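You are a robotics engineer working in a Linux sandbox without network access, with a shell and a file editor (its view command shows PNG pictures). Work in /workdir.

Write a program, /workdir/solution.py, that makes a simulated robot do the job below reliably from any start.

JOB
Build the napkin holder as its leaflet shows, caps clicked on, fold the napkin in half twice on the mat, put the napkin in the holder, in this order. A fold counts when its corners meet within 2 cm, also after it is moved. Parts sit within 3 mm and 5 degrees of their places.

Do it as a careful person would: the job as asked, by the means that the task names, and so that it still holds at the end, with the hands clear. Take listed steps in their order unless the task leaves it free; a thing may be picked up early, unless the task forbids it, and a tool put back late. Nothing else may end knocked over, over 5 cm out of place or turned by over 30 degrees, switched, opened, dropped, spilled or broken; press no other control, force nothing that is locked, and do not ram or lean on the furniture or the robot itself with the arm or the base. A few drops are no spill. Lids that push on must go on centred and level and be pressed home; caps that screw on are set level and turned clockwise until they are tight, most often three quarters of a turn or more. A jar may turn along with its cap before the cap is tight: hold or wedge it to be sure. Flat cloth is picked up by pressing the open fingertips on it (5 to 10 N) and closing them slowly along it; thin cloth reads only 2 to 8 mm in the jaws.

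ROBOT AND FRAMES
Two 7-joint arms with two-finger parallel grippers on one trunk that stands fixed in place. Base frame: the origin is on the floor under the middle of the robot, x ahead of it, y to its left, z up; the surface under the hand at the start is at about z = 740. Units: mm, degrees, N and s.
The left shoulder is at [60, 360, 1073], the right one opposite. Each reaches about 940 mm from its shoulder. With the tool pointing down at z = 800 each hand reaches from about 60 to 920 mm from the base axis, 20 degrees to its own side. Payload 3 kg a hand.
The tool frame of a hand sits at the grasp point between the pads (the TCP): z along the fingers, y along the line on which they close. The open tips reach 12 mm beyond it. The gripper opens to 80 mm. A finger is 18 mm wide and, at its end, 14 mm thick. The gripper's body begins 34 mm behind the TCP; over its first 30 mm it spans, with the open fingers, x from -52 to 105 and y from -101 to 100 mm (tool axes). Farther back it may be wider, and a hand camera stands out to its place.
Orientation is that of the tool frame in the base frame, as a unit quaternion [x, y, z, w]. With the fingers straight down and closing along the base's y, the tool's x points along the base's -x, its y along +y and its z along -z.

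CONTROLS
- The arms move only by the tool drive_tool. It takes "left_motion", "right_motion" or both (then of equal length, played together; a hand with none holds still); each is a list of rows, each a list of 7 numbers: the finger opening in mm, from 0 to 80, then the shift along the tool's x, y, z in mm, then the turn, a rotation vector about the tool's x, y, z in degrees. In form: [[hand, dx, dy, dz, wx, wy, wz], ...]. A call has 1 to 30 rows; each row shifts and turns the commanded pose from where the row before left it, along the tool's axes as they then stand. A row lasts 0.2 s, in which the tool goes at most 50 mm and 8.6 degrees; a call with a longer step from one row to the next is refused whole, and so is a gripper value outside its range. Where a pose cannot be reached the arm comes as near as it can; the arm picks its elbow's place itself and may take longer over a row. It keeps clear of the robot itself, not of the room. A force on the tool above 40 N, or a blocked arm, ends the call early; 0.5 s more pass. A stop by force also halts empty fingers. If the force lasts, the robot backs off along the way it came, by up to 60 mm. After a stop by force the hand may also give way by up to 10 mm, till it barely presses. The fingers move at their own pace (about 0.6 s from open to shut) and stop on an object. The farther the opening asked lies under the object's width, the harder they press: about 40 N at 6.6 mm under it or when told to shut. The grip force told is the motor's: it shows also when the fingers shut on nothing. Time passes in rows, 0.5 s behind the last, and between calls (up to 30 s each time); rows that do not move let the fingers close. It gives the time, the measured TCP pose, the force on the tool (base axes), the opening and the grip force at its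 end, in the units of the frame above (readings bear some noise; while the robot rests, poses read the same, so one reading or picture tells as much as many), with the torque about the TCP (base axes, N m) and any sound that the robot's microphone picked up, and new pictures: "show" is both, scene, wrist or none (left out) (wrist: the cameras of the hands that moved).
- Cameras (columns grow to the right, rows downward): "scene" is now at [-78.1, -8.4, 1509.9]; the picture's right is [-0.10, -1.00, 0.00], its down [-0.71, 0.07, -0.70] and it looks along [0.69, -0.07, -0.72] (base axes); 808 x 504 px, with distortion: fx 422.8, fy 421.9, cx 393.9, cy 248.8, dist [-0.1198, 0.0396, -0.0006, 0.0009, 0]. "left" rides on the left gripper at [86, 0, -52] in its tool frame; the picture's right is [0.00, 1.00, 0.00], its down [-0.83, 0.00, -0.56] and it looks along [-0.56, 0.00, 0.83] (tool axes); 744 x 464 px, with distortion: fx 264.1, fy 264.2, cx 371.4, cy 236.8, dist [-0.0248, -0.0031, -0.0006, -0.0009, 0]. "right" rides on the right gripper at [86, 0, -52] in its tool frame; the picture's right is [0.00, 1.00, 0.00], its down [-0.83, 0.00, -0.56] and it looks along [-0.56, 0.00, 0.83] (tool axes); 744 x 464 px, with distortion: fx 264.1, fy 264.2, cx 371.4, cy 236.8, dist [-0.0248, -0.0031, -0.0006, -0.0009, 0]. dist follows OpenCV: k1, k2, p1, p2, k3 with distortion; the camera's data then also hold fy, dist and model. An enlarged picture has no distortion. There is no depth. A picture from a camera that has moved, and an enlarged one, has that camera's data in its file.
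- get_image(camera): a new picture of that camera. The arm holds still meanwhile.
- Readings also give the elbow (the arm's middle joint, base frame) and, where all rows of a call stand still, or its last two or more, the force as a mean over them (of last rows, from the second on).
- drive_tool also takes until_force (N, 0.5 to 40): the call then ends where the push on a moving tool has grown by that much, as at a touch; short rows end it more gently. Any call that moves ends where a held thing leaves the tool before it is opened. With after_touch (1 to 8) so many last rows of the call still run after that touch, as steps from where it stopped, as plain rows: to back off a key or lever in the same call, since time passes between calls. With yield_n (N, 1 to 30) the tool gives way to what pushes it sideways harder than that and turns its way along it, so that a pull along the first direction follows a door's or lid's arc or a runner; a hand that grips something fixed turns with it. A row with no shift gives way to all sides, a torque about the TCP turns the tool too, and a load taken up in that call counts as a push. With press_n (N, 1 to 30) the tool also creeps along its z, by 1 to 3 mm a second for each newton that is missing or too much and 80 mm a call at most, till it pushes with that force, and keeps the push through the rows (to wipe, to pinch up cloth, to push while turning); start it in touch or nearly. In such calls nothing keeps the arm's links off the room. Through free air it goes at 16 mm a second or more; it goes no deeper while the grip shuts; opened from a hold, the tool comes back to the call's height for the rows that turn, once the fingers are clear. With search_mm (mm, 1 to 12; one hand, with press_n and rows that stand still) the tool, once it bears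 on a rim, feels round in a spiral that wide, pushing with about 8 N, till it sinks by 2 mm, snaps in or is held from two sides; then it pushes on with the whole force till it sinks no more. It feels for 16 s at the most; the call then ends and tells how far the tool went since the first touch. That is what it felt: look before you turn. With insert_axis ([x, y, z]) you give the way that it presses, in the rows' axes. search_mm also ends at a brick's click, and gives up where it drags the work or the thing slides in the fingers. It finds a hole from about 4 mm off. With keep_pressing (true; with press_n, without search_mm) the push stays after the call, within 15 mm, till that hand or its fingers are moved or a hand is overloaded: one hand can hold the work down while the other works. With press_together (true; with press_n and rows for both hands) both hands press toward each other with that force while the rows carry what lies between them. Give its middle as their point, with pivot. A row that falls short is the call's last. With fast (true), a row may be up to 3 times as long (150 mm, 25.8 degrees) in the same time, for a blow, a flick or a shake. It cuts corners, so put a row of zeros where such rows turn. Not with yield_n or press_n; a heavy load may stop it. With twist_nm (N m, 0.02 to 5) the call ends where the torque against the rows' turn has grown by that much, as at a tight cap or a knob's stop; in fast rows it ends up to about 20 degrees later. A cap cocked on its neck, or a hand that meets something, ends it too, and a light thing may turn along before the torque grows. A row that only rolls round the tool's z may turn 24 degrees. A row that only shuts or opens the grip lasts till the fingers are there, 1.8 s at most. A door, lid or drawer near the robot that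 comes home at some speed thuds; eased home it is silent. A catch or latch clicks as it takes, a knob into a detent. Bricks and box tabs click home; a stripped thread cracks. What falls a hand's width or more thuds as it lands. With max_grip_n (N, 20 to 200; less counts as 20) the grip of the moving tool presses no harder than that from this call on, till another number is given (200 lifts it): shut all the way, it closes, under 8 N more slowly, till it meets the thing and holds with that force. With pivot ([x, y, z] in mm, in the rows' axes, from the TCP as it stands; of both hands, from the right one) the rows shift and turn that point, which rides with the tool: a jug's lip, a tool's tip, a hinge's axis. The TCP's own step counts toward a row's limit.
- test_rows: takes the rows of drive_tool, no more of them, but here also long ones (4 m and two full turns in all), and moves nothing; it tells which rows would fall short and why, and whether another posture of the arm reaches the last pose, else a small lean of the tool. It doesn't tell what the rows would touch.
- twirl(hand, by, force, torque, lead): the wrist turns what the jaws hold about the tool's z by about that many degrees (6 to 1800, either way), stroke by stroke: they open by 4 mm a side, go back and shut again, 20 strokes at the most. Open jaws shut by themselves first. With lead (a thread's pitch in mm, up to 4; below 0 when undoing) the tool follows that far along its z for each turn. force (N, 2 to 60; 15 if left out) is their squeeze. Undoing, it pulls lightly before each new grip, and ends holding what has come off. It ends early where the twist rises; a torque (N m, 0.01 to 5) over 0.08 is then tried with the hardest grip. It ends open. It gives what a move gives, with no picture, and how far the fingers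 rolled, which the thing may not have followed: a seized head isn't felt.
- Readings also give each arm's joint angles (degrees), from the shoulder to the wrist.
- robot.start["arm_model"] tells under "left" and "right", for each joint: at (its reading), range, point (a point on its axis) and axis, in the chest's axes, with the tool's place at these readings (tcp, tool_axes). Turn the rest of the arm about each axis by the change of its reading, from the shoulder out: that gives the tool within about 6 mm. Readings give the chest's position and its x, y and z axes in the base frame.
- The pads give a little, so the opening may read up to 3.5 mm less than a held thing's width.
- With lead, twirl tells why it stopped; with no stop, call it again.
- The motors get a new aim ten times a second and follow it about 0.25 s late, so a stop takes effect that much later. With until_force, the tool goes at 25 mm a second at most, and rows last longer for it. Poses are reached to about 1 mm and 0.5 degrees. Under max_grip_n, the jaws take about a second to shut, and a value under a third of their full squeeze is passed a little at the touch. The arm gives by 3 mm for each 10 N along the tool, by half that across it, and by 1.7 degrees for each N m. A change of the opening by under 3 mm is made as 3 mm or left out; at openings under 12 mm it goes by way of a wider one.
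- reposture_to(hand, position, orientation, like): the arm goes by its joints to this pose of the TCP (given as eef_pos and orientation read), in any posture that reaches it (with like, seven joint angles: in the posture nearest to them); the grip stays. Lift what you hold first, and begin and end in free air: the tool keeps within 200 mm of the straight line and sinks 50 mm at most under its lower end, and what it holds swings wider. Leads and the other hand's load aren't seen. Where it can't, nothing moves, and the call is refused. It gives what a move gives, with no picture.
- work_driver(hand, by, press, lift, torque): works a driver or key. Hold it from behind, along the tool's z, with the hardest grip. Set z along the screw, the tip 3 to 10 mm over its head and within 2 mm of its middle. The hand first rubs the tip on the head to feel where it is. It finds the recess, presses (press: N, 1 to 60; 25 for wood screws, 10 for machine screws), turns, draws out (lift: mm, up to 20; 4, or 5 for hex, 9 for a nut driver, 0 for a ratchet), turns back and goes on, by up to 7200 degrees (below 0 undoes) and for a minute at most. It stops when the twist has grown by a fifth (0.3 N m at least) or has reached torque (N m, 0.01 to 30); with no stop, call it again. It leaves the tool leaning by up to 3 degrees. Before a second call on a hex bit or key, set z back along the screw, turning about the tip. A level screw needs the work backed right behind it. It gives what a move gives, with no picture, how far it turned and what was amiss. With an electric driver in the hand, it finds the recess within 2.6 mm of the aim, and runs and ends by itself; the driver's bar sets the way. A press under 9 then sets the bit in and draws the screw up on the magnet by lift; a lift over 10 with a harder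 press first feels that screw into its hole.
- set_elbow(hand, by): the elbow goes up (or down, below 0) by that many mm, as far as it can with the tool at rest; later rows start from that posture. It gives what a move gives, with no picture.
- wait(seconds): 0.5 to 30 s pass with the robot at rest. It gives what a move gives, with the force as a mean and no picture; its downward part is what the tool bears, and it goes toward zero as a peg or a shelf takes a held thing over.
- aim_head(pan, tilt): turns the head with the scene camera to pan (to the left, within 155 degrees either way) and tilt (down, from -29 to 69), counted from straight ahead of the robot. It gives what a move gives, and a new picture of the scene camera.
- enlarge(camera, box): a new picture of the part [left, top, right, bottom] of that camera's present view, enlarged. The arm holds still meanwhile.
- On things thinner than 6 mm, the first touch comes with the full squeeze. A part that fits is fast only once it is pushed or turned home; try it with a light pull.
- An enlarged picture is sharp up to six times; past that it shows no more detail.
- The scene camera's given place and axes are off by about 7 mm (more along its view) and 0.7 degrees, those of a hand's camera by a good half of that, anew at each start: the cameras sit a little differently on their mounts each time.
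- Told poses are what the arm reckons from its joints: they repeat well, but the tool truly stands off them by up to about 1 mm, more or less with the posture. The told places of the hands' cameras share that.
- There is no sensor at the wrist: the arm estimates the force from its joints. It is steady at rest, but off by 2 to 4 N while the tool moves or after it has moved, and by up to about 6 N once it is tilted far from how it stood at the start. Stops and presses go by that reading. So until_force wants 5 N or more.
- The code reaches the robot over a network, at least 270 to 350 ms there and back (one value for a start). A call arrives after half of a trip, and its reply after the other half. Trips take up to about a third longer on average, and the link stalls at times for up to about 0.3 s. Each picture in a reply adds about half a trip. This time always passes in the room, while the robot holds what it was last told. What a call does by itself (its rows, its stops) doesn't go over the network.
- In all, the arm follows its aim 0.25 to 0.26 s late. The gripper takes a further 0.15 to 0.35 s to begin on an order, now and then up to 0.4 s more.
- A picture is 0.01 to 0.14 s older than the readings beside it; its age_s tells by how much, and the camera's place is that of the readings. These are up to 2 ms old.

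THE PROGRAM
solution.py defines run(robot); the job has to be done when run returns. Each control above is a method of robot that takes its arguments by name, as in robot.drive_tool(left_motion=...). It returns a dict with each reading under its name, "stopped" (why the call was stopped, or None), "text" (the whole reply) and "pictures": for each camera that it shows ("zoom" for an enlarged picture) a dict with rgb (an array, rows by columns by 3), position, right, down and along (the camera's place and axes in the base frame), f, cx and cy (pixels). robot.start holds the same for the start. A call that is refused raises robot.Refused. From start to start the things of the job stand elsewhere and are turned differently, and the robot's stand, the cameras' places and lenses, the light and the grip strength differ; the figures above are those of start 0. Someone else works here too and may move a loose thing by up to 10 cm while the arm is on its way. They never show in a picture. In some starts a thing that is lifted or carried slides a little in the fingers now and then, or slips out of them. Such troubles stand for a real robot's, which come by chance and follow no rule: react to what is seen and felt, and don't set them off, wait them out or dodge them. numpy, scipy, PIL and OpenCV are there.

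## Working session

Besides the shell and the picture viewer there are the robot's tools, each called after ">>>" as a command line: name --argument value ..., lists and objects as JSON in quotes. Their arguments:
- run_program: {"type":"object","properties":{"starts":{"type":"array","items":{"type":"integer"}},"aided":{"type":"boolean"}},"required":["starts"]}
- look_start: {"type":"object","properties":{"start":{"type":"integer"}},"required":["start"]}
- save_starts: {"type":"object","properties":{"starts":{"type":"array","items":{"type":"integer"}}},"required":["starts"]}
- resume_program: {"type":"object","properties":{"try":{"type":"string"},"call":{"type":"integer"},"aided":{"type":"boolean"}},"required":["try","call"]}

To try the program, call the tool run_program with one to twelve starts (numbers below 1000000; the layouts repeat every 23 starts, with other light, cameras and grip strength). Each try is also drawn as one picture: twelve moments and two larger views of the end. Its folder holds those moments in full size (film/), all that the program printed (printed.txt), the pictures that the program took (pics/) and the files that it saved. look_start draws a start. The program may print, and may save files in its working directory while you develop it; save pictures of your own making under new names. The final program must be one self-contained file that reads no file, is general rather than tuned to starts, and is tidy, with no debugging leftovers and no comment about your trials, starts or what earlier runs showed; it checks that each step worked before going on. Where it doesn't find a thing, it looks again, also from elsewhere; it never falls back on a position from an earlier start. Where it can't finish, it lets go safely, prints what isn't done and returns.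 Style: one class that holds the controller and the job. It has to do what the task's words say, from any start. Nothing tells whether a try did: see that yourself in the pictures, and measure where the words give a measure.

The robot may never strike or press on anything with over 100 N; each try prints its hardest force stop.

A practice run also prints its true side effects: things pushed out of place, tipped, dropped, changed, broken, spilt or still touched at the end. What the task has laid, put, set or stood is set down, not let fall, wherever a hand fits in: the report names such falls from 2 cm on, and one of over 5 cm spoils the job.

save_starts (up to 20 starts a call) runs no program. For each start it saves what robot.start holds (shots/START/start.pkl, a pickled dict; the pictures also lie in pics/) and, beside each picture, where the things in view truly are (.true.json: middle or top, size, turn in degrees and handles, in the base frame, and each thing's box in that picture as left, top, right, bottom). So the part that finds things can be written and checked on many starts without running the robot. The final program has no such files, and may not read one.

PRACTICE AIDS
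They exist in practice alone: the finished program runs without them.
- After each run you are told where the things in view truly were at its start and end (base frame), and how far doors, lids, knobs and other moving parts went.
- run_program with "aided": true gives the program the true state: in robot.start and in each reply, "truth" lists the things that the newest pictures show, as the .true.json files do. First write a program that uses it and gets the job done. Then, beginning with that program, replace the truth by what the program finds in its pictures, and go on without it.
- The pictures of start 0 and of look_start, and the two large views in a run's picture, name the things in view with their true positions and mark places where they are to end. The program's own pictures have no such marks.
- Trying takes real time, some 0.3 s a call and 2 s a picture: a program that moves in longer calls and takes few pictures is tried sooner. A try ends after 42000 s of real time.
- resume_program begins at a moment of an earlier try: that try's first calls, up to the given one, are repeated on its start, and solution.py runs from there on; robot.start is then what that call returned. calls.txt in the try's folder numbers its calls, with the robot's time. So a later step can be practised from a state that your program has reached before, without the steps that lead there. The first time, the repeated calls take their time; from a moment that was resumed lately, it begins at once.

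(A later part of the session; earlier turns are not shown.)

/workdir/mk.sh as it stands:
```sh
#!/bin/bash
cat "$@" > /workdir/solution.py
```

```bash
cd /workdir && cat src/25_models.py src/27_find.py
```

```text
# ---------------------------------------------------------------- shapes

def finger_boxes(opening):
    gap = opening / 2
    return [box(np.eye(4), x, (side * gap, side * (gap + thick)), z) for side in (1, -1)
            for x, thick, z in (((-9, 9), 14, (2, 12)), ((-10, 10), 20, (-13, 2)), ((-11, 11), 26, (-34, -13)))]


def hand_boxes(opening):
    """Fingers, body, camera and wrist in the tool's frame."""
    origin = np.eye(4)
    camera = frame((90, 0, -63), turn((0, -34, 0)))
    return finger_boxes(opening) + [
        box(origin, (-22, 22), (-101, 101), (-60, -34)), box(origin, (-32, 32), (-104, 104), (-100, -60)),
        box(origin, (-52, 0), (-18, 18), (-80, -41)), box(camera, (-15, 15), (-22, 22), (-14, 14)),
        box(origin, (0, 85), (-15, 15), (-95, -62)), box(origin, (-46, 46), (-46, 46), (-260, -100))]


def grown(boxes, margin):
    return [(middle, half + margin) for middle, half in boxes]


ENDS = (np.eye(4), frame((0, 0, 0), spin(180)))
ON_ITS_SIDE = frame((-CAP_HIGH / 2, 0, CAP_RADIUS), turn((0, 90, 0)))


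def post_frame(corner):
    """A post's place on the holder, with x and y pointing outward."""
    return frame((0, 0, 0), spin(90 * corner)) @ frame((POST_AT, POST_AT, 0))


def slot_frame(side):
    """Where a seated panel stands on the holder, with x along it."""
    return frame((0, 0, 0), spin(90 * side)) @ frame((POST_AT, 0, FLOOR), spin(90))


def prism_edges(pose, corners, bottom, top):
    ring = list(zip(corners, corners[1:] + corners[:1]))
    edges = [((*a, z), (*b, z)) for a, b in ring for z in (bottom, top)] + [((*a, bottom), (*a, top)) for a in corners]
    return [apply(pose, edge) for edge in edges]


def rectangle(x, y):
    return [(x, y), (-x, y), (-x, -y), (x, -y)]


def panel_box(pose):
    return box(pose, (-PANEL_HALF, PANEL_HALF), (-PANEL_THICK / 2, PANEL_THICK / 2), (0, PANEL_HIGH))


def cap_box(pose):
    return box(pose, (-CAP_RADIUS, CAP_RADIUS), (-CAP_RADIUS, CAP_RADIUS), (0, CAP_HIGH))


def cap_frame(corner):
    return post_frame(corner) @ frame((0, 0, POST_TOP))


def holder_boxes():
    boxes = [box(np.eye(4), (-BASE_HALF, BASE_HALF), (-BASE_HALF, BASE_HALF), (0, FLOOR))]
    for corner in range(4):
        boxes += [box(post_frame(corner), x, y, (0, POST_TOP)) for x, y in (
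            ((-6, 12), (-6, 12)), ((-12, 0), (3.5, 12)), ((3.5, 12), (-12, 0)), ((-12, -3.5), (-12, -3.5)))]
        boxes.append(box(post_frame(corner), (-2.7, 2.7), (-2.7, 2.7), (0, PEG_TOP)))
    return boxes


def edge_outline(edges, solids, covers=()):
    """An outline function for straight edges: eye -> visible points and their directions."""
    points, directions = [], []
    for a, b in edges:
        length = norm(b - a)
        count = max(1, round(length ** 0.7 / 1.3))
        points += [a + (b - a) * t for t in np.linspace(1.5, length - 1.5, count + 2)[1:-1] / length]
        directions += [unit(b - a)] * count
    points, directions = np.array(points), np.array(directions)
    blockers = grown(solids, -0.15) + list(covers)

    def outline(eye):
        visible = ~hidden(blockers, eye, points)
        return points[visible], directions[visible]
    return outline


def holder_outline(sides=(), corners=()):
    """The holder's edges that show with panels on these sides and caps on these corners."""
    post = [(12, 12), (-12, 12), (-12, 3.5), (-6, 3.5), (-6, -3.5), (-12, -3.5),
            (-12, -12), (-3.5, -12), (-3.5, -6), (3.5, -6), (3.5, -12), (12, -12)]
    edges, inner = [], POST_AT - POST_HALF
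    for k in range(4):
        edges += [edge for edge in prism_edges(post_frame(k), post, FLOOR, POST_TOP) if edge[:, 2].max() > FLOOR]
        side = frame((0, 0, 0), spin(90 * k))
        edges += [apply(side, [(BASE_HALF, -half, z), (BASE_HALF, half, z)]) for half, z in ((BASE_HALF, 0), (inner, FLOOR))]
    for k, y in itertools.product(sides, (-PANEL_THICK / 2, PANEL_THICK / 2)):
        edges.append(apply(slot_frame(k), [(-inner, y, PANEL_HIGH + 0.01), (inner, y, PANEL_HIGH + 0.01)]))
    covers = grown([panel_box(slot_frame(k)) for k in sides], (0.7, 0.7, 0)) + [cap_box(cap_frame(k)) for k in corners]
    return edge_outline(edges, holder_boxes(), covers)


def panel_outline(whole=False):
    """The edges of a panel's top face, or of all of it; the short ones count four times."""
    edges = prism_edges(np.eye(4), rectangle(PANEL_HALF, PANEL_THICK / 2), 0, PANEL_HIGH)
    edges = [edge for edge in edges if whole or edge[:, 2].min() > 0]
    return edge_outline(edges + [edge for edge in edges if norm(edge[1] - edge[0]) < 10] * 3, [panel_box(np.eye(4))])


def pad_outline(opening):
    """The tip and the back of the dark pads, on the camera's side of the fingers."""
    edges = []
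    for side in (1, -1):
        corner = vec(8.9, side * (opening / 2 + 9.3), 9.2)
        edges += [np.array([corner, corner - (0, 0, 14)]), np.array([corner, corner - (0, side * 9, 0)])] * 6
    return edge_outline(edges, [])


def cap_outline(eye):
    """A cap's silhouette: a short cylinder under a dome."""
    rings = [(CAP_RADIUS, z) for z in np.linspace(0, CAP_SIDE, 5)[:-1]]
    rings += [(CAP_RADIUS * c, CAP_SIDE + (CAP_HIGH - CAP_SIDE) * s) for c, s, _ in map(heading, range(0, 91, 6))]
    circle = np.array([heading(a) for a in range(0, 360, 6)])
    points = np.concatenate([circle * radius + (0, 0, z) for radius, z in rings])
    axes = Rotation.align_vectors([unit(vec(0, 0, 10) - eye)], [(0, 0, 1)])[0].as_matrix()
    local = (points - eye) @ axes
    hull = points[cv2.convexHull(np.float32(local[:, :2] / local[:, 2:] * 1000), returnPoints=False)[:, 0]]
    hull = np.vstack([hull, hull[:1]])
    along = np.r_[0, np.cumsum(norm(np.diff(hull, axis=0)))]
    even = np.stack([np.interp(np.linspace(0, along[-1], 61)[:-1], along, hull[:, k]) for k in range(3)], -1)
    return even, unit(np.roll(even, -1, 0) - np.roll(even, 1, 0))


def lying_cap_outline(eye):
    """The silhouette of a cap on its side, in a frame on the ground with x toward the dome."""
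    points, directions = cap_outline(apply(inverse(ON_ITS_SIDE), eye))
    return apply(ON_ITS_SIDE, points), directions @ ON_ITS_SIDE[:3, :3].T


# ---------------------------------------------------------------- fitting shapes to pictures

def edge_profiles(view, outline, pose, reach):
    """Along the normals of a shape's visible outline: how sharply the colour changes within `reach` pixels.
    `pose` is the shape's place in the camera's frame."""
    points, directions = outline(inverse(pose)[:3, 3])
    pixels = project(view, apply(pose, points), np.eye(4))
    tangents = project(view, apply(pose, points + 0.5 * directions), np.eye(4)) - pixels
    usable = inside(view, pixels, 4) & (norm(tangents) > 0.05) & (norm(tangents) < 10)
    usable[usable] = view['covered'][tuple(np.round(pixels[usable, ::-1]).astype(int).T)] < 0.5
    points, pixels, tangents = points[usable], pixels[usable], unit(tangents[usable])
    normals = tangents[:, ::-1] * (1, -1)
    offsets = np.arange(-reach, reach + 0.1, 0.5)
    if not len(points):
        return points, pixels, normals, offsets, np.zeros((0, len(offsets)))
    lines = pixels[:, None] + normals[:, None] * np.r_[-reach - 0.5, offsets, reach + 0.5][:, None]
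    colours = sum(sample(view['smooth'], lines + tangents[:, None] * k) for k in (-1, 0, 1)) / 3
    return points, pixels, normals, offsets, norm(colours[:, 2:] - colours[:, :-2])


def normal_shifts(view, place, params, points, normals):
    """How far each point moves along its normal, in pixels, per unit of each parameter."""
    here = project(view, apply(place(view, params), points), np.eye(4))
    return np.stack([((project(view, apply(place(view, params + step), points), np.eye(4)) - here) * normals).sum(1) / 0.01
                     for step in np.eye(len(params)) * 0.01], -1)


def sweep(view, outline, place, params, spans):
    """The best of a grid of parameters within the spans, by the edges that the outline then lies on."""
    points, _, normals, offsets, edges = edge_profiles(view, outline, place(view, params), 40)
    if len(points) < 10:
        return params
    edges = ndimage.maximum_filter1d(np.tanh(edges / 15), 3, axis=1)
    shifts = normal_shifts(view, place, params, points, normals)
    counts = np.clip(np.ceil(spans * np.percentile(np.abs(shifts), 80, axis=0) / 2), 0, 8).astype(int)
    grid = np.array(list(itertools.product(*(np.linspace(-s, s, 2 * n + 1) * (n > 0) for s, n in zip(spans, counts)))))
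    index = np.clip(np.round((grid @ shifts.T - offsets[0]) * 2), 0, len(offsets) - 1).astype(int)
    return params + grid[edges[np.arange(len(points)), index].sum(1).argmax()]


def fit(sightings, params, prior, spread):
    """Moves outlines onto the edges in pictures. A sighting is (view, outline, place), where place(view, params)
    gives the outline's pose in the camera's frame; the parameters are expected within `spread` of `prior`.
    Returns the parameters and, for the worst sighting, the share of its outline that lies on an edge."""
    params, spread = np.array(params, float), np.array(spread, float)
    for width in (3, 2.5, 2, 1.5, 1.2, 1, 1, 1):
        rows, targets, support = [np.diag(1 / spread)], [(prior - params) / spread], []
        for view, outline, place in sightings:
            points, _, normals, offsets, edges = edge_profiles(view, outline, place(view, params), np.ceil(2 * width) + 1)
            if len(points) < 10:
                return params, 0.0
            crest = np.zeros_like(edges)
            crest[:, 1:-1] = edges[:, 1:-1] * (edges[:, 1:-1] >= np.maximum(edges[:, :-2], edges[:, 2:]))
            best = np.clip((np.sqrt(crest) * np.exp(-(offsets / width) ** 2 / 4)).argmax(1), 1, len(offsets) - 2)
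            before, top, after = (edges[np.arange(len(best)), best + k] for k in (-1, 0, 1))
            offset = offsets[best] + np.clip(0.25 * (after - before) / (2 * top - before - after + 1e-6), -0.5, 0.5)
            weight = np.clip((top - 4) / 10, 0, 1) / (1 + (2 * offset / width) ** 2)
            rows.append(normal_shifts(view, place, params, points, normals) * weight[:, None])
            targets.append(offset * weight)
            support.append(np.mean((top > 5) & (np.abs(offset) < 1.2)))
        params = params + np.linalg.lstsq(np.vstack(rows), np.concatenate(targets), rcond=None)[0]
    return params, min(support)


def upright(params):
    """The pose of a thing that stands level: x, y, z and yaw."""
    return frame(params[:3], spin(params[3]))


def levelled(pose, z):
    return frame(at(pose[:3, 3], z), spin(yaw_of(pose)))


def track(view, outline, pose, spans, tilt=0.0):
    """Finds a thing near this pose, within these spans of x, y, z and yaw in its own axes.
    Returns its pose and the share of its outline that the picture bears out."""
    def place(view, step):
        return inverse(view['camera']) @ nudged(pose, step)
    spans = vec(*spans[:3], 0, 0, spans[3])
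    step = sweep(view, outline, place, np.zeros(6), spans)
    step = sweep(view, outline, place, step, spans / 3)
    spread = spans / 2 + (0, 0, 0, tilt, tilt, 0) + 1e-3
    step, support = fit([(view, outline, place)], step, step * (1, 1, 0, 0, 0, 1), spread)
    return nudged(pose, step), support


def calibrate(view, holder, outline):
    """Where a hand's camera truly sits, from a view of the holder that also shows the pads.
    Returns the correction to the camera's pose, the holder's pose and the support."""
    def on_holder(view, params):
        return inverse(nudged(view['camera'], params[:6])) @ holder @ upright(params[6:])

    def on_tool(view, params):
        return inverse(nudged(view['camera'], params[:6])) @ view['tool']

    def mount_for(xy):
        return np.r_[at(xy, TABLE - holder[2, 3]) @ view['camera'][:3, :3], 0, 0, 0]

    holder, _ = track(view, outline, holder, (20, 20, 16, 4))
    bare, pads = dict(view, covered=view['covered'] * 0), pad_outline(view['opening'])
    xy = sweep(bare, pads, lambda view, xy: on_tool(view, mount_for(xy)), np.zeros(2), vec(10, 10))
    params = np.r_[mount_for(xy), np.zeros(4)]
    holder = raised(shifted(holder, at(xy, 0)), TABLE)
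    params, support = fit([(view, outline, on_holder), (bare, pads, on_tool)], params, np.zeros(10),
                          (4, 4, 8, 0.5, 0.5, 0.5, 20, 20, 2, 5))
    return params[:6], holder @ upright(params[6:]), support


# ---------------------------------------------------------------- finding things

def bar_kernel(length, width, yaw, step, offset=(0, 0), radius=None):
    """A filter that averages over a turned rectangle of a plan."""
    cells = np.arange(-round((radius or length * 0.75) / step), round((radius or length * 0.75) / step) + 1) * step
    local = np.stack(np.broadcast_arrays(cells[:, None], cells[None]), -1) @ spin(yaw)[:2, :2] - offset
    weight = np.clip((vec(length, width) / 2 - np.abs(local)) / step + 0.5, 0, 1).prod(-1)
    return np.float32(weight / weight.sum())


def smooth(image, kernel):
    return cv2.filter2D(np.float32(image), -1, kernel, borderType=cv2.BORDER_CONSTANT)


def find_square(places, within, around, side, yaws, least):
    """The pose of the square on a plan that gathers most of one score within it and of another around it."""
    step, best = norm(places[1, 0] - places[0, 0]), (least, None)
    for yaw in yaws:
        inner, outer = (bar_kernel(size, size, yaw, step, radius=0.85 * side) for size in (side, side + 40))
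        ring = np.maximum(outer - inner * outer.max() / inner.max(), 0)
        score = smooth(within, inner) + smooth(around, ring / ring.sum())
        index = np.unravel_index(score.argmax(), score.shape)
        best = max(best, (score[index], frame(at(places[index], TABLE), spin(yaw))), key=lambda pair: pair[0])
    return best[1]


def find_holder(view):
    """The wooden square of the holder's base, roughly, or None."""
    places, tint, seen = plan(view, TABLE + FLOOR, (600, -100), (330, 620), 5)
    wood, ground = has_colour(tint, 'wood') & seen, has_colour(tint, 'table', 'mat') & seen
    return find_square(places, wood * 1.0 - ground, ground * 0.5 - wood, 2 * BASE_HALF, range(-45, 45, 3), 0.35)


def find_mat(view):
    """The mat, which the napkin may cover in part, or None."""
    places, tint, seen = plan(view, TABLE, (700, 200), (380, 560), 4)
    mat, table = has_colour(tint, 'mat') & seen, has_colour(tint, 'table') & seen
    return find_square(places, mat * 2.0 - table, table * 0.5 - mat, 2 * MAT_HALF, range(-6, 7, 2), 0.4)


def napkin_plan(view, middle, half):
    """The places of a plan of the view, which of them the napkin covers, and which of them are seen."""
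    places, tint, seen = plan(view, TABLE + 2, middle, half, 1.5)
    labels, count = ndimage.label(ndimage.binary_opening(has_colour(tint, 'white', 'check', 'blue') & seen, iterations=3))
    checks = np.bincount(labels[has_colour(tint, 'check')], minlength=count + 2)[1:]
    return places, ndimage.binary_fill_holes(labels == 1 + checks.argmax()) & (checks.max() > 200), seen


def sides_of(corners):
    return zip(corners, np.roll(corners, -1, 0))


def find_napkin(view, middle, half):
    """The four corners of the napkin's outline, counterclockwise, and the share of its rim that lies on
    straight sides between them. None if the view doesn't show all four sides."""
    places, cloth, seen = napkin_plan(view, middle, half)
    rim = places[cloth & ~ndimage.binary_erosion(cloth) & ndimage.binary_erosion(seen, iterations=6)]
    if len(rim) < 100:
        return None
    corners = np.c_[cv2.boxPoints(cv2.minAreaRect(np.float32(rim[:, :2]))), np.full(4, TABLE)]
    for tolerance in (25, 12, 6, 4):
        lines, straight = [], np.zeros(len(rim), bool)
        for a, b in sides_of(corners):
            along, aside, _ = apply(inverse(frame(a, spin(bearing(b - a)))), rim).T
            straight |= np.abs(aside) < tolerance
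            near = rim[(np.abs(aside) < tolerance) & (along > tolerance) & (along < norm(b - a) - tolerance)]
            if len(near) < 15:
                return None
            dx, dy, x, y = cv2.fitLine(np.float32(near[:, :2]), cv2.DIST_L1, 0, 0.01, 0.01).ravel()
            lines.append(np.cross((x, y, 1), (dx, dy, 0)))
        meetings = np.cross(np.roll(lines, 1, 0), lines)
        corners[:, :2] = meetings[:, :2] / meetings[:, 2:]
    return corners, straight.mean()


def napkin_lies_at(view, corners):
    """Whether each side of the napkin that lies near a hand's camera is where these corners put it."""
    places, cloth, seen = napkin_plan(view, corners.mean(0)[:2], 260)
    depths = np.array([(places - a) @ heading(bearing(b - a) + 90) for a, b in sides_of(corners)])
    depth = depths.min(0)
    local = apply(inverse(frame(at(view['tool'][:3, 3], TABLE), spin(yaw_of(view['tool'])))), places)
    band = seen & (np.abs(depth) > 7) & (np.abs(depth) < 19) & (norm(local) < 200) & (local[..., 0] > -90)
    sides = [band & (depths.argmin(0) == side) for side in range(4)]
    return all(np.mean(cloth[side] == (depth[side] > 0)) > 0.72 for side in sides if side.sum() > 500)


def cloth_at(view, place, xs, ys):
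    """Whether the napkin shows at each point of a grid in a frame on the table. Where the view is covered,
    it is taken to lie on the frame's negative x side."""
    pixels = project(view, apply(place, np.stack(np.broadcast_arrays(xs[:, None], ys[None], 1.5), -1)))
    return np.where(sample(view['covered'], pixels) > 0.5, xs[:, None] < 0, has_colour(sample(view['tint'], pixels), 'white', 'check', 'blue'))


def edge_offset(view, place, reach):
    """How far along a frame's x axis the napkin's edge lies, if it is within this reach. Else None."""
    xs = np.arange(reach, -reach, -0.5)
    cloth = cloth_at(view, place, xs, np.arange(-10, 11, 2))
    agreement = np.cumsum(1 - 2 * cloth, axis=0) + cloth.sum(0)
    clear = (agreement.max(0) > 0.85 * len(xs)) & cloth[-4] & ~cloth[4]
    return np.median(xs[agreement.argmax(0)][clear]) - 0.25 if clear.mean() > 0.5 else None


def room_under_arch(view):
    """How much of the table shows between the jaws under a raised edge of the napkin, in square mm."""
    under = frame(at(view['tool'][:3, 3], TABLE), spin(yaw_of(view['tool'])))
    return (~cloth_at(dict(view, covered=view['body']), under, np.arange(-14, -3, 0.5) + AT_EDGE, np.arange(-10, 10, 0.5))).sum() / 4


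def grain_runs_along_x(view, holder):
    cells = np.arange(-80.0, 81, 2)
    floor = apply(holder, np.stack(np.broadcast_arrays(cells[:, None], cells[None], FLOOR), -1))
    shade = cv2.GaussianBlur(sample(view['tint'], project(view, floor))[..., 2], (0, 0), 1.5)
    return np.abs(np.diff(shade.mean(0))).mean() > np.abs(np.diff(shade.mean(1))).mean()


def find_panels(view, colour, middle, half):
    """Rough poses of the panels of one colour that stand in the rack: long, thin, bright strips."""
    step = 1.5
    places, tint, seen = plan(view, TABLE + RACK_FLOOR + PANEL_HIGH, middle, half, step)
    light = np.exp(tint[..., 2] - np.median(tint[..., 2][seen])) if seen.any() else seen * 0.0
    image = np.float32(np.where(has_colour(tint, colour), light, 0.4 * np.minimum(light, 1.2)) * seen)
    size = max(image.shape)
    best, best_yaw = np.zeros(image.shape, np.float32), np.zeros(image.shape)
    for yaw in np.arange(-90, 90, 1.5):
        to_turned = cv2.getRotationMatrix2D((image.shape[1] / 2, image.shape[0] / 2), -yaw, 1)
        to_turned[:, 2] += (size - vec(*image.shape[::-1])) / 2
        turned = cv2.blur(cv2.warpAffine(image, to_turned, (size, size)), (3, 1))
        ridge = np.clip(turned - np.maximum(np.roll(turned, 5, 1), np.roll(turned, -5, 1)), -0.2, 0.5)
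        quarter = cv2.blur(ridge, (1, 33))
        score = cv2.blur(ridge, (1, 137)) / 2 + np.min([np.roll(quarter, k, 0) for k in (-50, -17, 17, 50)], 0) / 2
        score = cv2.warpAffine(score, to_turned, image.shape[::-1], flags=cv2.INTER_LINEAR | cv2.WARP_INVERSE_MAP)
        best_yaw[score > best] = yaw
        best = np.maximum(best, score)
    found = []
    for index in peaks(best, 0.16, 4):
        pose = frame(at(places[index], TABLE + RACK_FLOOR), spin(best_yaw[index]))
        if all(np.any(np.abs(apply(inverse(other), pose[:3, 3])[:2]) > (150, 22)) for other in found):
            found.append(pose)
    return found


def coloured_volumes(views, colour, middle):
    """The clouds of places that show this colour from every side that they are seen from, largest first."""
    grid = at(middle, TABLE) + np.stack(np.mgrid[-260:260:4, -260:260:4, -40:110:4], -1)
    votes = np.zeros(grid.shape[:3])
    for view in views:
        pixels = project(view, grid.reshape(len(grid), -1, 3))
        coloured = ndimage.binary_closing(has_colour(view['tint'], colour), iterations=5)
        seen = inside(view, pixels) & (sample(view['covered'], pixels) < 0.5)
        votes += (seen * np.where(sample(np.float32(coloured), pixels) > 0.3, 1, -9)).reshape(votes.shape)
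    labels, _ = ndimage.label(votes > 1)
    sizes = np.bincount(labels.ravel())[1:]
    return [grid[labels == k + 1] for k in np.argsort(-sizes)[:6] if sizes[k] > 200]


def find_fallen_panel(views, colour, middle):
    """The pose of a panel however it lies, from views of it from several sides, or None."""
    outline, best = panel_outline(whole=True), (0.6, None)
    for cloud in coloured_volumes(views, colour, middle):
        along = np.linalg.eigh(np.cov(cloud.T))[1][:, -1]
        ends = np.percentile((cloud - cloud.mean(0)) @ along, (1, 99))
        if not 130 < ends[1] - ends[0] < 280:
            continue
        axes = spin(bearing(along)) @ turn((0, -np.degrees(np.arcsin(along[2])), 0))
        for roll, shift in itertools.product(range(-90, 90, 22), {ends[0] + 100, ends[1] - 100}):
            guess = frame(cloud.mean(0) + shift * along, axes @ turn((roll, 0, 0)))

            def place(view, step):
                return inverse(view['camera']) @ nudged(guess, step) @ frame((0, 0, -PANEL_HIGH / 2))
            step = np.zeros(6)
            for _ in range(2):
                step, support = fit([(view, outline, place) for view in views], step, step, (10, 10, 10, 10, 3, 3))
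            best = max(best, (support, nudged(guess, step)), key=lambda pair: pair[0])
    if best[1] is None:
        return None
    flat = abs(best[1][2, 1]) > 0.7
    upside_down = scarf_is_low(views, best[1]) if flat and colour == 'blue' else best[1][2, 2] < 0
    return best[1] @ frame((0, 0, 0), turn((180 * upside_down, 0, 0))) @ frame((0, 0, -PANEL_HIGH / 2))


def scarf_is_low(views, middle):
    """Whether the penguin's red scarf shows below the middle of the lettered panel that lies at this pose."""
    face = np.sign(middle[2, 1]) * PANEL_THICK / 2
    patch = apply(middle, [[(x, face, z) for x in range(-7, 8)] for z in (-8, -7, -6, -5, 5, 6, 7, 8)])
    redness = sum(sample(view['tint'], project(view, patch)) @ (1, -1, 0) for view in views)
    return redness[:4].sum() > redness[4:].sum()


def find_caps(view, middle, half):
    """Rough places of round white things of a cap's size on the table."""
    step = 1.5
    places, tint, seen = plan(view, TABLE + CAP_HIGH / 2, middle, half, step)
    white = has_colour(tint, 'white', 'check') & seen
    cells = np.arange(-16, 17) * step
    radius = np.hypot(cells[:, None], cells[None])
    core, ring = np.float32(radius < 9), np.float32((radius > 16) & (radius < 22))
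    score = smooth(white, core / core.sum()) - smooth(white | ~seen, ring / ring.sum())
    score = cv2.GaussianBlur(score, (0, 0), 1.5)
    return [places[index] for index in peaks(score, 0.4, 18 / step)]


def find_leaflet(view, beyond):
    """The foot of what stands behind the work, as a frame with x pointing away from the robot, or None."""
    step = 2
    places, tint, seen = plan(view, TABLE, (beyond[0] + 170, beyond[1]), (170, 200), step)
    standing = ndimage.minimum_filter1d(~has_colour(tint, 'table', 'mat') & seen, 25, axis=0, origin=-12)
    first = standing.argmax(0)
    columns = np.flatnonzero(standing.any(0) & has_colour(tint[first - 4, np.arange(len(first))], 'table') & (first > 4))
    feet = places[first[columns], columns]
    if len(feet) < 30:
        return None
    feet = feet[np.abs(feet[:, 0] - np.median(feet[:, 0])) < 6]
    if len(feet) < 20:
        return None
    slope = np.clip(np.polyfit(feet[:, 1], feet[:, 0], 1)[0], -0.05, 0.05)
    return frame(feet.mean(0), spin(-np.degrees(slope)))


def panel_colour(view, pose):
    """Whether the top of the panel at this pose is blue or white; None if neither."""
    strip = apply(pose, [[(x, 0, PANEL_HIGH) for x in np.linspace(-95, 95, 40)]])
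    pixels = project(view, strip)
    seen = inside(view, pixels, 2) & (sample(view['covered'], pixels) < 0.5)
    tint = sample(view['tint'], pixels)[seen]
    return next((name for name in ('blue', 'white') if len(tint) > 8 and has_colour(tint, name).mean() > 0.6), None)


def stands_out_white(view, pose):
    """How much whiter it is within a cap's outline than just around it."""
    rim = project(view, apply(pose, cap_outline(apply(inverse(pose), view['camera'][:3, 3]))[0]))
    rings = rim.mean(0) + (rim - rim.mean(0)) * vec(0.3, 0.7, 1.3, 1.5)[:, None, None]
    white = has_colour(sample(view['tint'], rings), 'white', 'check')
    return white[:2].mean() - white[2:].mean() if inside(view, rim).all() else 0.0
```

```bash
cd /workdir && cat src/10_geo.py src/20_cam.py && cat dev/spy.py dev/m6.py dev/q.py && cat tools/summ.sh
```

```text
# ---------------------------------------------------------------- geometry

def vec(*values):
    return np.array(values, float)


def at(point, z):
    """The place above or below a point at height z."""
    return vec(point[0], point[1], z)


def norm(v):
    return np.sqrt(np.square(v).sum(-1))


def unit(v):
    return v / np.maximum(norm(v), 1e-9)[..., None]


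def heading(degrees):
    """The level unit vector that points at this angle."""
    return vec(np.cos(np.radians(degrees)), np.sin(np.radians(degrees)), 0)


def bearing(v):
    return np.degrees(np.arctan2(v[1], v[0]))


def wrap(degrees, period=360):
    return (degrees + period / 2) % period - period / 2


def turn(rotvec):
    return cv2.Rodrigues(np.radians(vec(*rotvec)))[0]


def rotvec_of(axes):
    return np.degrees(Rotation.from_matrix(axes).as_rotvec())


def spin(degrees):
    c, s, _ = heading(degrees)
    return np.array([[c, -s, 0], [s, c, 0], [0, 0, 1]])


def frame(origin, axes=np.eye(3)):
    """A 4 x 4 pose."""
    pose = np.eye(4)
    pose[:3, :3], pose[:3, 3] = axes, origin
    return pose


def inverse(pose):
    return frame(-pose[:3, :3].T @ pose[:3, 3], pose[:3, :3].T)


def apply(pose, points):
    return np.asarray(points, float) @ pose[:3, :3].T + pose[:3, 3]


def nudged(pose, step):
    """The pose, shifted by step[:3] and turned by step[3:] in its own axes."""
    return pose @ frame(step[:3], turn(step[3:]))


def yaw_of(pose):
    return bearing(pose[:, 0])


def tool(point, yaw, lean=0.0, toward=0.0):
    """A tool pose with the fingers down. At yaw 0 the camera is on the robot's side;
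    the fingers lean by `lean` degrees toward the bearing `toward`."""
    return frame(point, turn(lean * heading(toward - 90)) @ spin(yaw) @ DOWN)


def yaw_and_lean(pose):
    """Splits a tool pose's orientation into its yaw and the rotation vector of its lean."""
    axis = vec(pose[1, 2], -pose[0, 2], 0)
    lean = unit(axis) * np.degrees(np.arctan2(norm(axis), -pose[2, 2]))
    return yaw_of(turn(-lean) @ pose[:3, :3] @ DOWN), lean


def shifted(pose, shift):
    return frame(pose[:3, 3] + shift, pose[:3, :3])


def raised(pose, z):
    return frame(at(pose[:3, 3], z), pose[:3, :3])


def slide(middle, shift, angle):
    """Motions that shift a thing and turn it about its middle, from none to the whole in eight steps.
    Most of the shift to the side comes late."""
    return [frame(middle + shift * (t, t ** 3, t), spin(angle * t)) @ frame(-middle) for t in np.linspace(0, 1, 9)]


def box(pose, x, y, z):
    """A box that spans these intervals in the given frame: its middle's pose and half sizes."""
    spans = np.array([x, y, z], float)
    return pose @ frame(spans.mean(1)), np.abs(spans[:, 1] - spans[:, 0]) / 2


def moved_boxes(pose, boxes):
    return [(pose @ middle, half) for middle, half in boxes]


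def distance_to_boxes(boxes, points):
    """Signed distance from each point to the nearest box."""
    nearest = np.full(len(points), np.inf)
    for middle, half in boxes:
        excess = np.abs((points - middle[:3, 3]) @ middle[:3, :3]) - half
        nearest = np.minimum(nearest, norm(np.maximum(excess, 0)) + np.minimum(excess.max(1), 0))
    return nearest


def hidden(boxes, eye, points):
    """Whether a box stands between the eye and each point."""
    blocked = np.zeros(len(points), bool)
    for middle, half in boxes:
        start = (eye - middle[:3, 3]) @ middle[:3, :3]
        ray = (points - eye) @ middle[:3, :3] + 1e-9
        one, other = (-half - start) / ray, (half - start) / ray
        enter, leave = np.minimum(one, other).max(1), np.maximum(one, other).min(1)
        blocked |= (enter < leave) & (enter < 1) & (leave > 0)
    return blocked


# ---------------------------------------------------------------- pictures

def camera_pose(picture):
    axes = np.c_[picture['right'], picture['down'], picture['along']]
    return frame(picture['position'], Rotation.from_matrix(axes).as_matrix())


def project(view, points, camera=None):
    """Pixels of base-frame points; points outside the lens's field get pixels far off."""
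    local = apply(inverse(view['camera'] if camera is None else camera), points)
    depth = np.maximum(local[..., 2], 1e-3)
    x, y = local[..., 0] / depth, local[..., 1] / depth
    r2 = np.minimum(x * x + y * y, 4.0)
    k1, k2, p1, p2, k3 = view.get('dist', np.zeros(5))
    radial = 1 + r2 * (k1 + r2 * (k2 + r2 * k3))
    u = x * radial + 2 * p1 * x * y + p2 * (r2 + 2 * x * x)
    v = y * radial + 2 * p2 * x * y + p1 * (r2 + 2 * y * y)
    pixels = np.stack([view['f'] * u + view['cx'], view.get('fy', view['f']) * v + view['cy']], -1) - 0.5
    return np.where(r2[..., None] < 4.0, pixels, -1e4)


def inside(view, pixels, margin=0):
    height, width = view['rgb'].shape[:2]
    return ((pixels >= margin) & (pixels <= vec(width - 1, height - 1) - margin)).all(-1)


def sample(image, pixels):
    """Bilinear samples of an image at a two-dimensional array of pixels."""
    return cv2.remap(image, pixels.astype(np.float32), None, cv2.INTER_LINEAR, borderMode=cv2.BORDER_REPLICATE)


def tints(rgb):
    """Per pixel: log R/B, log G*G/(R*B) and the log of the brightness."""
    red, green, blue = cv2.split(np.log(cv2.GaussianBlur(rgb.astype(np.float32), (0, 0), 0.7) + 4))
    return cv2.merge([red - blue, 2 * green - red - blue, (red + green + blue) / 3])


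def colour_cast(tint, cast):
    """Improves a guess of the camera's colour cast by the table's colour, if enough of it shows."""
    colours = tint[::4, ::4, :2].reshape(-1, 2) - COLOURS['table']
    for radius in (0.25, 0.12, 0.08):
        table = norm((colours - cast) * (1, 1.6)) < radius
        if table.mean() < 0.08:
            break
        cast = np.median(colours[table], axis=0)
    return cast


def has_colour(tint, *names):
    """Where the nearest of the known colours is one of these."""
    distances = np.stack([norm(tint[..., :2] - np.float32(c)) for c in COLOURS.values()], -1)
    return np.isin(distances.argmin(-1), [list(COLOURS).index(name) for name in names])


def plan(view, z, middle, half, step):
    """The view as seen from straight above, for things at height z:
    the places of its cells, their tints, and which of them the camera sees."""
    xs, ys = (np.arange(m - h, m + h, step) for m, h in zip(middle, np.broadcast_to(half, 2)))
    places = np.stack(np.broadcast_arrays(xs[:, None], ys[None], z), -1)
    pixels = project(view, places)
    seen = inside(view, pixels, 2) & (sample(view['covered'], pixels) < 0.5)
    return places, sample(view['tint'], pixels), seen


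def masked(view, boxes):
    """The view without the part of the picture that these boxes fill."""
    mask = view['covered'].copy()
    grid = np.array(list(itertools.product(np.linspace(-1, 1, 9), repeat=3)))
    for middle, half in boxes:
        pixels = project(view, apply(middle, grid * half))
        pixels = pixels[pixels[:, 0] > -1e4]
        if len(pixels):
            cv2.fillConvexPoly(mask, cv2.convexHull(pixels.astype(np.int32)), 1)
    return dict(view, covered=mask)


def peaks(score, least, apart):
    """Indices of the local maxima above a threshold, best first."""
    found = np.argwhere((score == ndimage.maximum_filter(score, 5)) & (score > least))
    kept = []
    for index in sorted(map(tuple, found), key=lambda i: -score[i]):
        if all(norm(np.subtract(index, other)) > apart for other in kept):
            kept.append(index)
    return kept


def distinct(poses, apart):
    """The poses without those that lie close to an earlier one."""
    return [pose for k, pose in enumerate(poses) if all(norm(pose[:2, 3] - other[:2, 3]) > apart for other in poses[:k])]


# ---- development spy
import sys as _sys, pickle as _pickle, traceback as _tb, time as _time
np.set_printoptions(precision=2, suppress=True, linewidth=220)
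_LOG = []; _JOB = []; _TXT = open('spy.txt', 'w')
def note(*a): print('#%d' % len(_LOG), *a, file=_TXT, flush=True)
class Spy:
    def __init__(s, r): s._r = r; s.start = r.start; s.Refused = r.Refused; s.truth = r.start.get('truth')
    def __getattr__(s, name):
        def f(**k):
            r = getattr(s._r, name)(**k)
            st = [fr.name for fr in _tb.extract_stack()[:-1] if fr.name not in ('call', '<genexpr>', '<lambda>', 'run', '<module>', 'persist')]
            d = {a: b for a, b in r.items() if a != 'pictures'}
            d['cams'] = {c: {a: b for a, b in p.items() if a != 'rgb'} for c, p in (r.get('pictures') or {}).items()}
            d['state'] = _pickle.dumps({a: b for a, b in vars(_JOB[0]).items() if a not in ('robot', 'reading', 'dev') and not callable(b)})
            _LOG.append((name, k, d, st[-4:]))
            if r.get('truth'): s.truth = r['truth']
            hs = [h for h in HANDS if h + '_motion' in k or k.get('camera') == h]
            o = ' '.join('%s=%s' % (a, b) for a, b in k.items() if 'motion' not in a and a != 'insert_axis')
            note('>'.join([x for x in st if x not in ('drive', 'move', 'look', 'hold_still')][-2:]), o, *['%s %s w%.1f F%s' % (h[0], r[h + '_eef_pos'], r[h + '_width'], np.round(r[h + '_contact_force']).astype(int).tolist()) for h in hs if h + '_eef_pos' in r], *(['STOP', r['stopped']] if r.get('stopped') else []), *(['HEARD', r['heard']] if r.get('heard') else []))
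            return r
        return f
_track = track
def track(view, outline, pose, spans, tilt=0.0):
    P, sup = _track(view, outline, pose, spans, tilt)
    caller = _sys._getframe(1).f_code.co_name
    if caller not in ('caps_in', 'see_panels'):
        e = inverse(pose) @ P; note('   track', caller, 'sup %.2f' % sup, 'step', np.r_[e[:3, 3], rotvec_of(e[:3, :3])])
    return P, sup
_Trouble_init = Trouble.__init__
def _ti(self, *a): Exception.__init__(self, *a); note('   TROUBLE', *a)
Trouble.__init__ = _ti
def run(robot):
    job = NapkinJob(Spy(robot)); _pickle.dump({a: b for a, b in robot.start.items() if a != 'pictures'}, open('start.pkl', 'wb'))
    _JOB.append(job)
    try:
        (main if 'main' in globals() else NapkinJob.run)(job)
    except Exception:
        print(_tb.format_exc()[-900:])
    _pickle.dump(_LOG, open('log.pkl', 'wb'))
    print('calls', len(_LOG), 'time %.0f' % job.reading['time'])
def restore(job, run, call):
    L = _pickle.load(open('/workdir/runs/%s/log.pkl' % run, 'rb')); vars(job).update(_pickle.loads(L[call - 1][2]['state']))
def things(job, name): return [t for t in job.robot.truth if t['name'] == name and 'centre' in t]
def my_start():
    import os, re
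    try: return int(re.search(r'start(\d+)', os.getcwd()).group(1))
    except Exception: return -1
def watch2(job):
    job.dev = []
    def corners_now():
        job.call('get_image', camera='left'); t = things(job, 'napkin')
        return (np.array(t[0]['own_corners'], float), t[0]['top_z'] - TABLE) if t else (None, 0)
    def spread_now(release=None, way=1):
        C, top = corners_now()
        if C is None: return 'unseen'
        D = sorted(norm(a - b) for a, b in itertools.combinations(C, 2)); X = way * apply(inverse(release), C)[:, 0]
        return 'e%d top%d x%s' % (D[1] if job.folds < 1 else D[-1], top, np.round(X).astype(int).tolist())
    def wrap_(name, after):
        f = getattr(job, name)
        def g(*a, **k):
            n = len(_LOG); r = f(*a, **k); job.dev.append(after(n, a, r)); return r
        setattr(job, name, g)
    W = lambda: '/'.join('%.1f,%d' % (job.width(h), job.reading[h + '_finger_force']) for h in HANDS)
    wrap_('drag', lambda n, a, r: 'drag'); wrap_('pinch_up', lambda n, a, r: 'pinch@%d %s' % (n, W())); wrap_('take_crease', lambda n, a, r: 'take@%d %s' % (n, W()))
    last = []
    wrap_('lay_cloth', lambda n, a, r: last.append(a) or '')
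    for nm in ('fold', 'stow'): wrap_(nm, lambda n, a, r: 'LAID[%d,y%d] %s |' % (last[-1][3], yaw_of(last[-1][2]), 'z%d ' % last[-1][4][-1][1] + spread_now(last[-1][2], last[-1][3])))
    edge = edge_offset
    def edge2(*a): r = edge(*a); job.dev.append('%s' % (None if r is None else round(r)) if r is None or abs(r) > 5 else ''); return r
    globals()['edge_offset'] = edge2
    def hung(n, a, r):
        if a[0][-1][2] < 170: return ''
        if len(a[0]) == 2 or not job.folds: return ''
        C, _ = corners_now(); return 'H%s' % np.round(job.pose('left')[2, 3] - C[:, 2]).astype(int).tolist() if C is not None else ''
    wrap_('move_pair', hung)
    wrap_('see_napkin', lambda n, a, r: 'see(%.2f %s)' % (r, 'x'.join('%d' % norm(b - c) for c, b in sides_of(job.napkin))) if job.dev and job.dev[-1][:4] == 'LAID' else '')
    arch = room_under_arch
    def arch2(*a): r = arch(*a); job.dev.append('arch%d' % r); return r
    globals()['room_under_arch'] = arch2
    def ti(self, *a): Exception.__init__(self, *a); note('   TROUBLE', *a); job.dev.append('!%s#%d' % (a[0].replace('the ', '').replace('a move was stopped: stopped in ', '')[:34], len(_LOG)))
    Trouble.__init__ = ti
    wrap_('set_on_peg', lambda n, a, r: 'peg%d' % (len(_LOG) - n)); wrap_('click_on', lambda n, a, r: 'clk%d' % (len(_LOG) - n))
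    wrap_('stand_up', lambda n, a, r: 'STOOD@%d' % len(_LOG))
    def stray(n, a, r):
        if r is None: return 'nostray@%d' % n
        c = apply(r, (0, 0, 19.5)); t = min(things(job, 'lettered panel') + things(job, 'snowflake panel'), key=lambda t: norm(t['centre'] - c))
        return 'stray@%d(%s tilt%d/%d)' % (n, np.round(c - t['centre']).astype(int).tolist(), np.degrees(np.arccos(r[2, 2])), t['tilt'])
    wrap_('find_stray', stray)
def verdict(job):
    job.travel({'right': within_reach('right', tool(at(job.holder[:3, 3], 1000) - (40, 0, 0), 0))}); job.call('get_image', camera='right')
    caps = [int(t['centre'][2]) for t in things(job, 'snow cap')]; P = things(job, 'lettered panel') + things(job, 'snowflake panel')
    return 'caps%s panels%s' % (caps, [(int(t['centre'][2]), int(t['tilt'])) for t in P if t['centre'][2] != 768 or t['tilt'] > 1])
def drop_test(job):
    rng = np.random.default_rng(my_start()); line_up = job.line_up; done = set()
    def drop(hand, goal):
        a = job.pose(hand); t = rng.uniform(0.2, 1.0); p = way_point(hand, a) * (1 - t) + way_point(hand, goal) * t
        job.travel({hand: frame(at(p, rng.choice((850, 900))), turn(p[4:]) @ spin(p[3]) @ DOWN)}); job.set_grip([hand], job.width(hand) + 20); job.call('wait', seconds=2)
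    def line_up2(hand, shape, above, *a):
        key = len(job.seated)
        if key not in done:
            done.add(key); drop(hand, job.holder @ above @ inverse(job.held[hand])); raise Trouble('DROP')
        return line_up(hand, shape, above, *a)
    job.line_up = line_up2
    job.survey()
    for colour, sides in (('blue', {1, 3}), ('white', {0, 2})):
        job.persist(lambda: job.fit_panel(colour, sides - job.seated), lambda: sides <= job.seated, 6)
    job.dev.append('PANELS@%d' % len(_LOG))
    def peg(hand, seat): drop(hand, job.holder @ seat @ inverse(job.held[hand])); raise Trouble('CAPDROP')
    job.set_on_peg = peg
    try: job.persist(job.fit_cap, lambda: False, 4)
    except Trouble: pass
    job.see_caps(); job.dev.append(str([(t['centre'], t['tilt']) for t in things(job, 'snow cap')]).replace('.0', ''))
def main(job):
    watch2(job); b = job.build
    def build(): b(); job.dev.append('BUILT@%d' % len(_LOG))
    job.build = build
    try: drop_test(job) if 1000 <= my_start() < 2000 else job.run()
    except Trouble: pass
    finally:
        try: job.dev.append(verdict(job))
        finally: open('summary.txt', 'w').write(' '.join(x for x in job.dev if x).replace(', ', ','))
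def variant():
    import fcntl
    with open('/workdir/dev/queue.txt', 'r+') as f:
        fcntl.flock(f, fcntl.LOCK_EX); L = f.read().split('\n'); f.seek(0); f.truncate(); f.write('\n'.join(L[1:]))
    note('VARIANT', L[0]); return eval('dict(%s)' % L[0]), L[0]
def result(*a):
    with open('/workdir/dev/results.txt', 'a') as f: print(*a, file=f)
#!/bin/bash
for f in /workdir/runs/$1_*/summary.txt; do echo "$(basename $(dirname $f) | sed 's/.*start//'): $(cat $f)"; done
```

```bash
cd /workdir && ./mk.sh src/*.py && python -m py_compile solution.py && cp solution.py fallback1.py && echo ok
```

```text
ok
```

>>> run_program --starts '[200,201]'

```text
start 200: the program ran to its end; ended at 677 s after 301 calls; force stops 0; side effects: none; picture: runs/199_start200/film.png
truly, at the start (base frame, mm): holder middle [540.0, -82.0, 768.0], turned 171.0 degrees; snowflake panel middle [627.0, -296.0, 764.0], turned 10.0 degrees; lettered panel middle [633.0, -332.0, 764.0], turned 10.0 degrees; snowflake panel middle [639.0, -367.0, 764.0], turned 10.0 degrees; lettered panel middle [646.0, -403.0, 764.0], turned 10.0 degrees; snow cap middle [714.0, -80.0, 750.0], turned -77.0 degrees; snow cap middle [758.0, -163.0, 750.0], turned 77.0 degrees; snow cap middle [793.0, -223.0, 750.0], turned 113.0 degrees; snow cap middle [794.0, -320.0, 750.0], turned -55.0 degrees; napkin middle [746.0, 308.0, 741.0], its own corners [[571.0, 468.0, 741.0], [585.0, 135.0, 741.0], [921.0, 155.0, 741.0], [907.0, 473.0, 741.0]], 97% lying open; mat top [710.0, 260.0, 740.0], turned 90.0 degrees; holder top [540.0, -82.0, 748.0], turned -9.0 degrees; panel rest middle [636.0, -349.0, 748.0], turned -80.0 degrees; long snowflake arm middle [585.0, -472.0, 746.0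], turned -3.0 degrees; long snowflake arm middle [585.0, -538.0, 746.0], turned 1.0 degrees; long snowflake arm middle [735.0, -472.0, 746.0], turned 3.0 degrees
truly, at the end (base frame, mm): holder middle [535.0, -88.0, 768.0], turned 172.0 degrees; snowflake panel middle [427.0, -72.0, 768.0], turned 82.0 degrees; lettered panel middle [520.0, -198.0, 768.0], turned -8.0 degrees; snowflake panel middle [645.0, -104.0, 768.0], turned 82.0 degrees; lettered panel middle [551.0, 21.0, 768.0], turned -8.0 degrees; snow cap middle [443.0, 37.0, 798.0], turned -27.0 degrees; snow cap middle [660.0, 4.0, 798.0], turned 87.0 degrees; snow cap middle [410.0, -181.0, 798.0], turned 141.0 degrees; snow cap middle [628.0, -213.0, 798.0], turned -45.0 degrees; napkin middle [543.0, -90.0, 751.0], its own corners [[571.0, -13.0, 764.0], [634.0, -19.0, 749.0], [633.0, -20.0, 750.0], [601.0, -23.0, 782.0]], 26% lying open; mat top [710.0, 260.0, 740.0], turned 90.0 degrees; holder top [535.0, -88.0, 748.0], turned -8.0 degrees; star ornament pack middle [550.0, 760.0, 778.0], turned -90.0 degrees; long snowflake arm middle [585.0, -670.0, 746.0], turned 3.0 degrees; snowflake ornament pack middle [650.0, 760.0, 778.0], turned -84.0 degrees; long snowflake arm middle [585.0, -604.0, 746.0], turned -2.0 degrees
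Done.

start 201: the program ran to its end; ended at 1688 s after 769 calls; force stops 0; side effects: none; picture: runs/199_start201/film.png
truly, at the start (base frame, mm): holder middle [563.0, -137.0, 768.0], turned -103.0 degrees; snowflake panel middle [566.0, -339.0, 764.0], turned 1.0 degrees; lettered panel middle [566.0, -375.0, 764.0], turned 1.0 degrees; snowflake panel middle [567.0, -411.0, 764.0], turned 1.0 degrees; lettered panel middle [568.0, -447.0, 764.0], turned 1.0 degrees; snow cap middle [796.0, -26.0, 750.0], turned -103.0 degrees; snow cap middle [748.0, -106.0, 750.0], turned 128.0 degrees; snow cap middle [752.0, -238.0, 750.0], turned -106.0 degrees; snow cap middle [717.0, -315.0, 750.0], turned -76.0 degrees; napkin middle [715.0, 263.0, 741.0], its own corners [[525.0, 403.0, 741.0], [572.0, 73.0, 741.0], [905.0, 128.0, 741.0], [858.0, 444.0, 741.0]], 98% lying open; mat top [710.0, 210.0, 740.0], turned 90.0 degrees; holder top [563.0, -137.0, 748.0], turned 77.0 degrees; panel rest middle [567.0, -393.0, 748.0], turned -89.0 degrees; long snowflake arm middle [585.0, -522.0, 746.0], turned -3.0 degrees; long snowflake arm middle [735.0, -522.0, 746.0], turned 3.0 degrees; long snowflake arm middle [585.0, -588.0, 746.0], turned 1.0 degrees
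truly, at the end (base frame, mm): holder middle [553.0, -145.0, 768.0], turned -102.0 degrees; snowflake panel middle [530.0, -253.0, 768.0], turned -12.0 degrees; lettered panel middle [445.0, -122.0, 768.0], turned 78.0 degrees; snowflake panel middle [576.0, -37.0, 768.0], turned -12.0 degrees; lettered panel middle [661.0, -168.0, 768.0], turned 78.0 degrees; snow cap middle [422.0, -230.0, 798.0], turned 63.0 degrees; snow cap middle [638.0, -275.0, 799.0], turned 138.0 degrees; snow cap middle [468.0, -14.0, 798.0], turned -26.0 degrees; snow cap middle [684.0, -60.0, 799.0], turned -40.0 degrees; napkin middle [565.0, -146.0, 750.0], its own corners [[662.0, -83.0, 751.0], [654.0, -80.0, 749.0], [659.0, -87.0, 749.0], [658.0, -85.0, 750.0]], 26% lying open; mat top [710.0, 210.0, 740.0], turned 90.0 degrees; holder top [553.0, -145.0, 748.0], turned 78.0 degrees; star ornament pack middle [550.0, 710.0, 778.0], turned -90.0 degrees; long snowflake arm middle [585.0, -720.0, 746.0], turned 3.0 degrees; long snowflake arm middle [585.0, -654.0, 746.0], turned -2.0 degrees; snowflake ornament pack middle [650.0, 710.0, 778.0], turned -84.0 degrees
a move was stopped: stopped in row 15 (right hand): the held thing left the tool; the commanded pose is now the measured one
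a move was stopped: stopped in row 5 (left hand): the held thing left the tool; the commanded pose is now the measured one
the panel has shifted in the fingers
the blue panel isn't where it was
no blue panel is found
a move was stopped: stopped in row 5 (right hand): the held thing left the tool; the commanded pose is now the measured one
the napkin's lower layer doesn't rise
Done.
```

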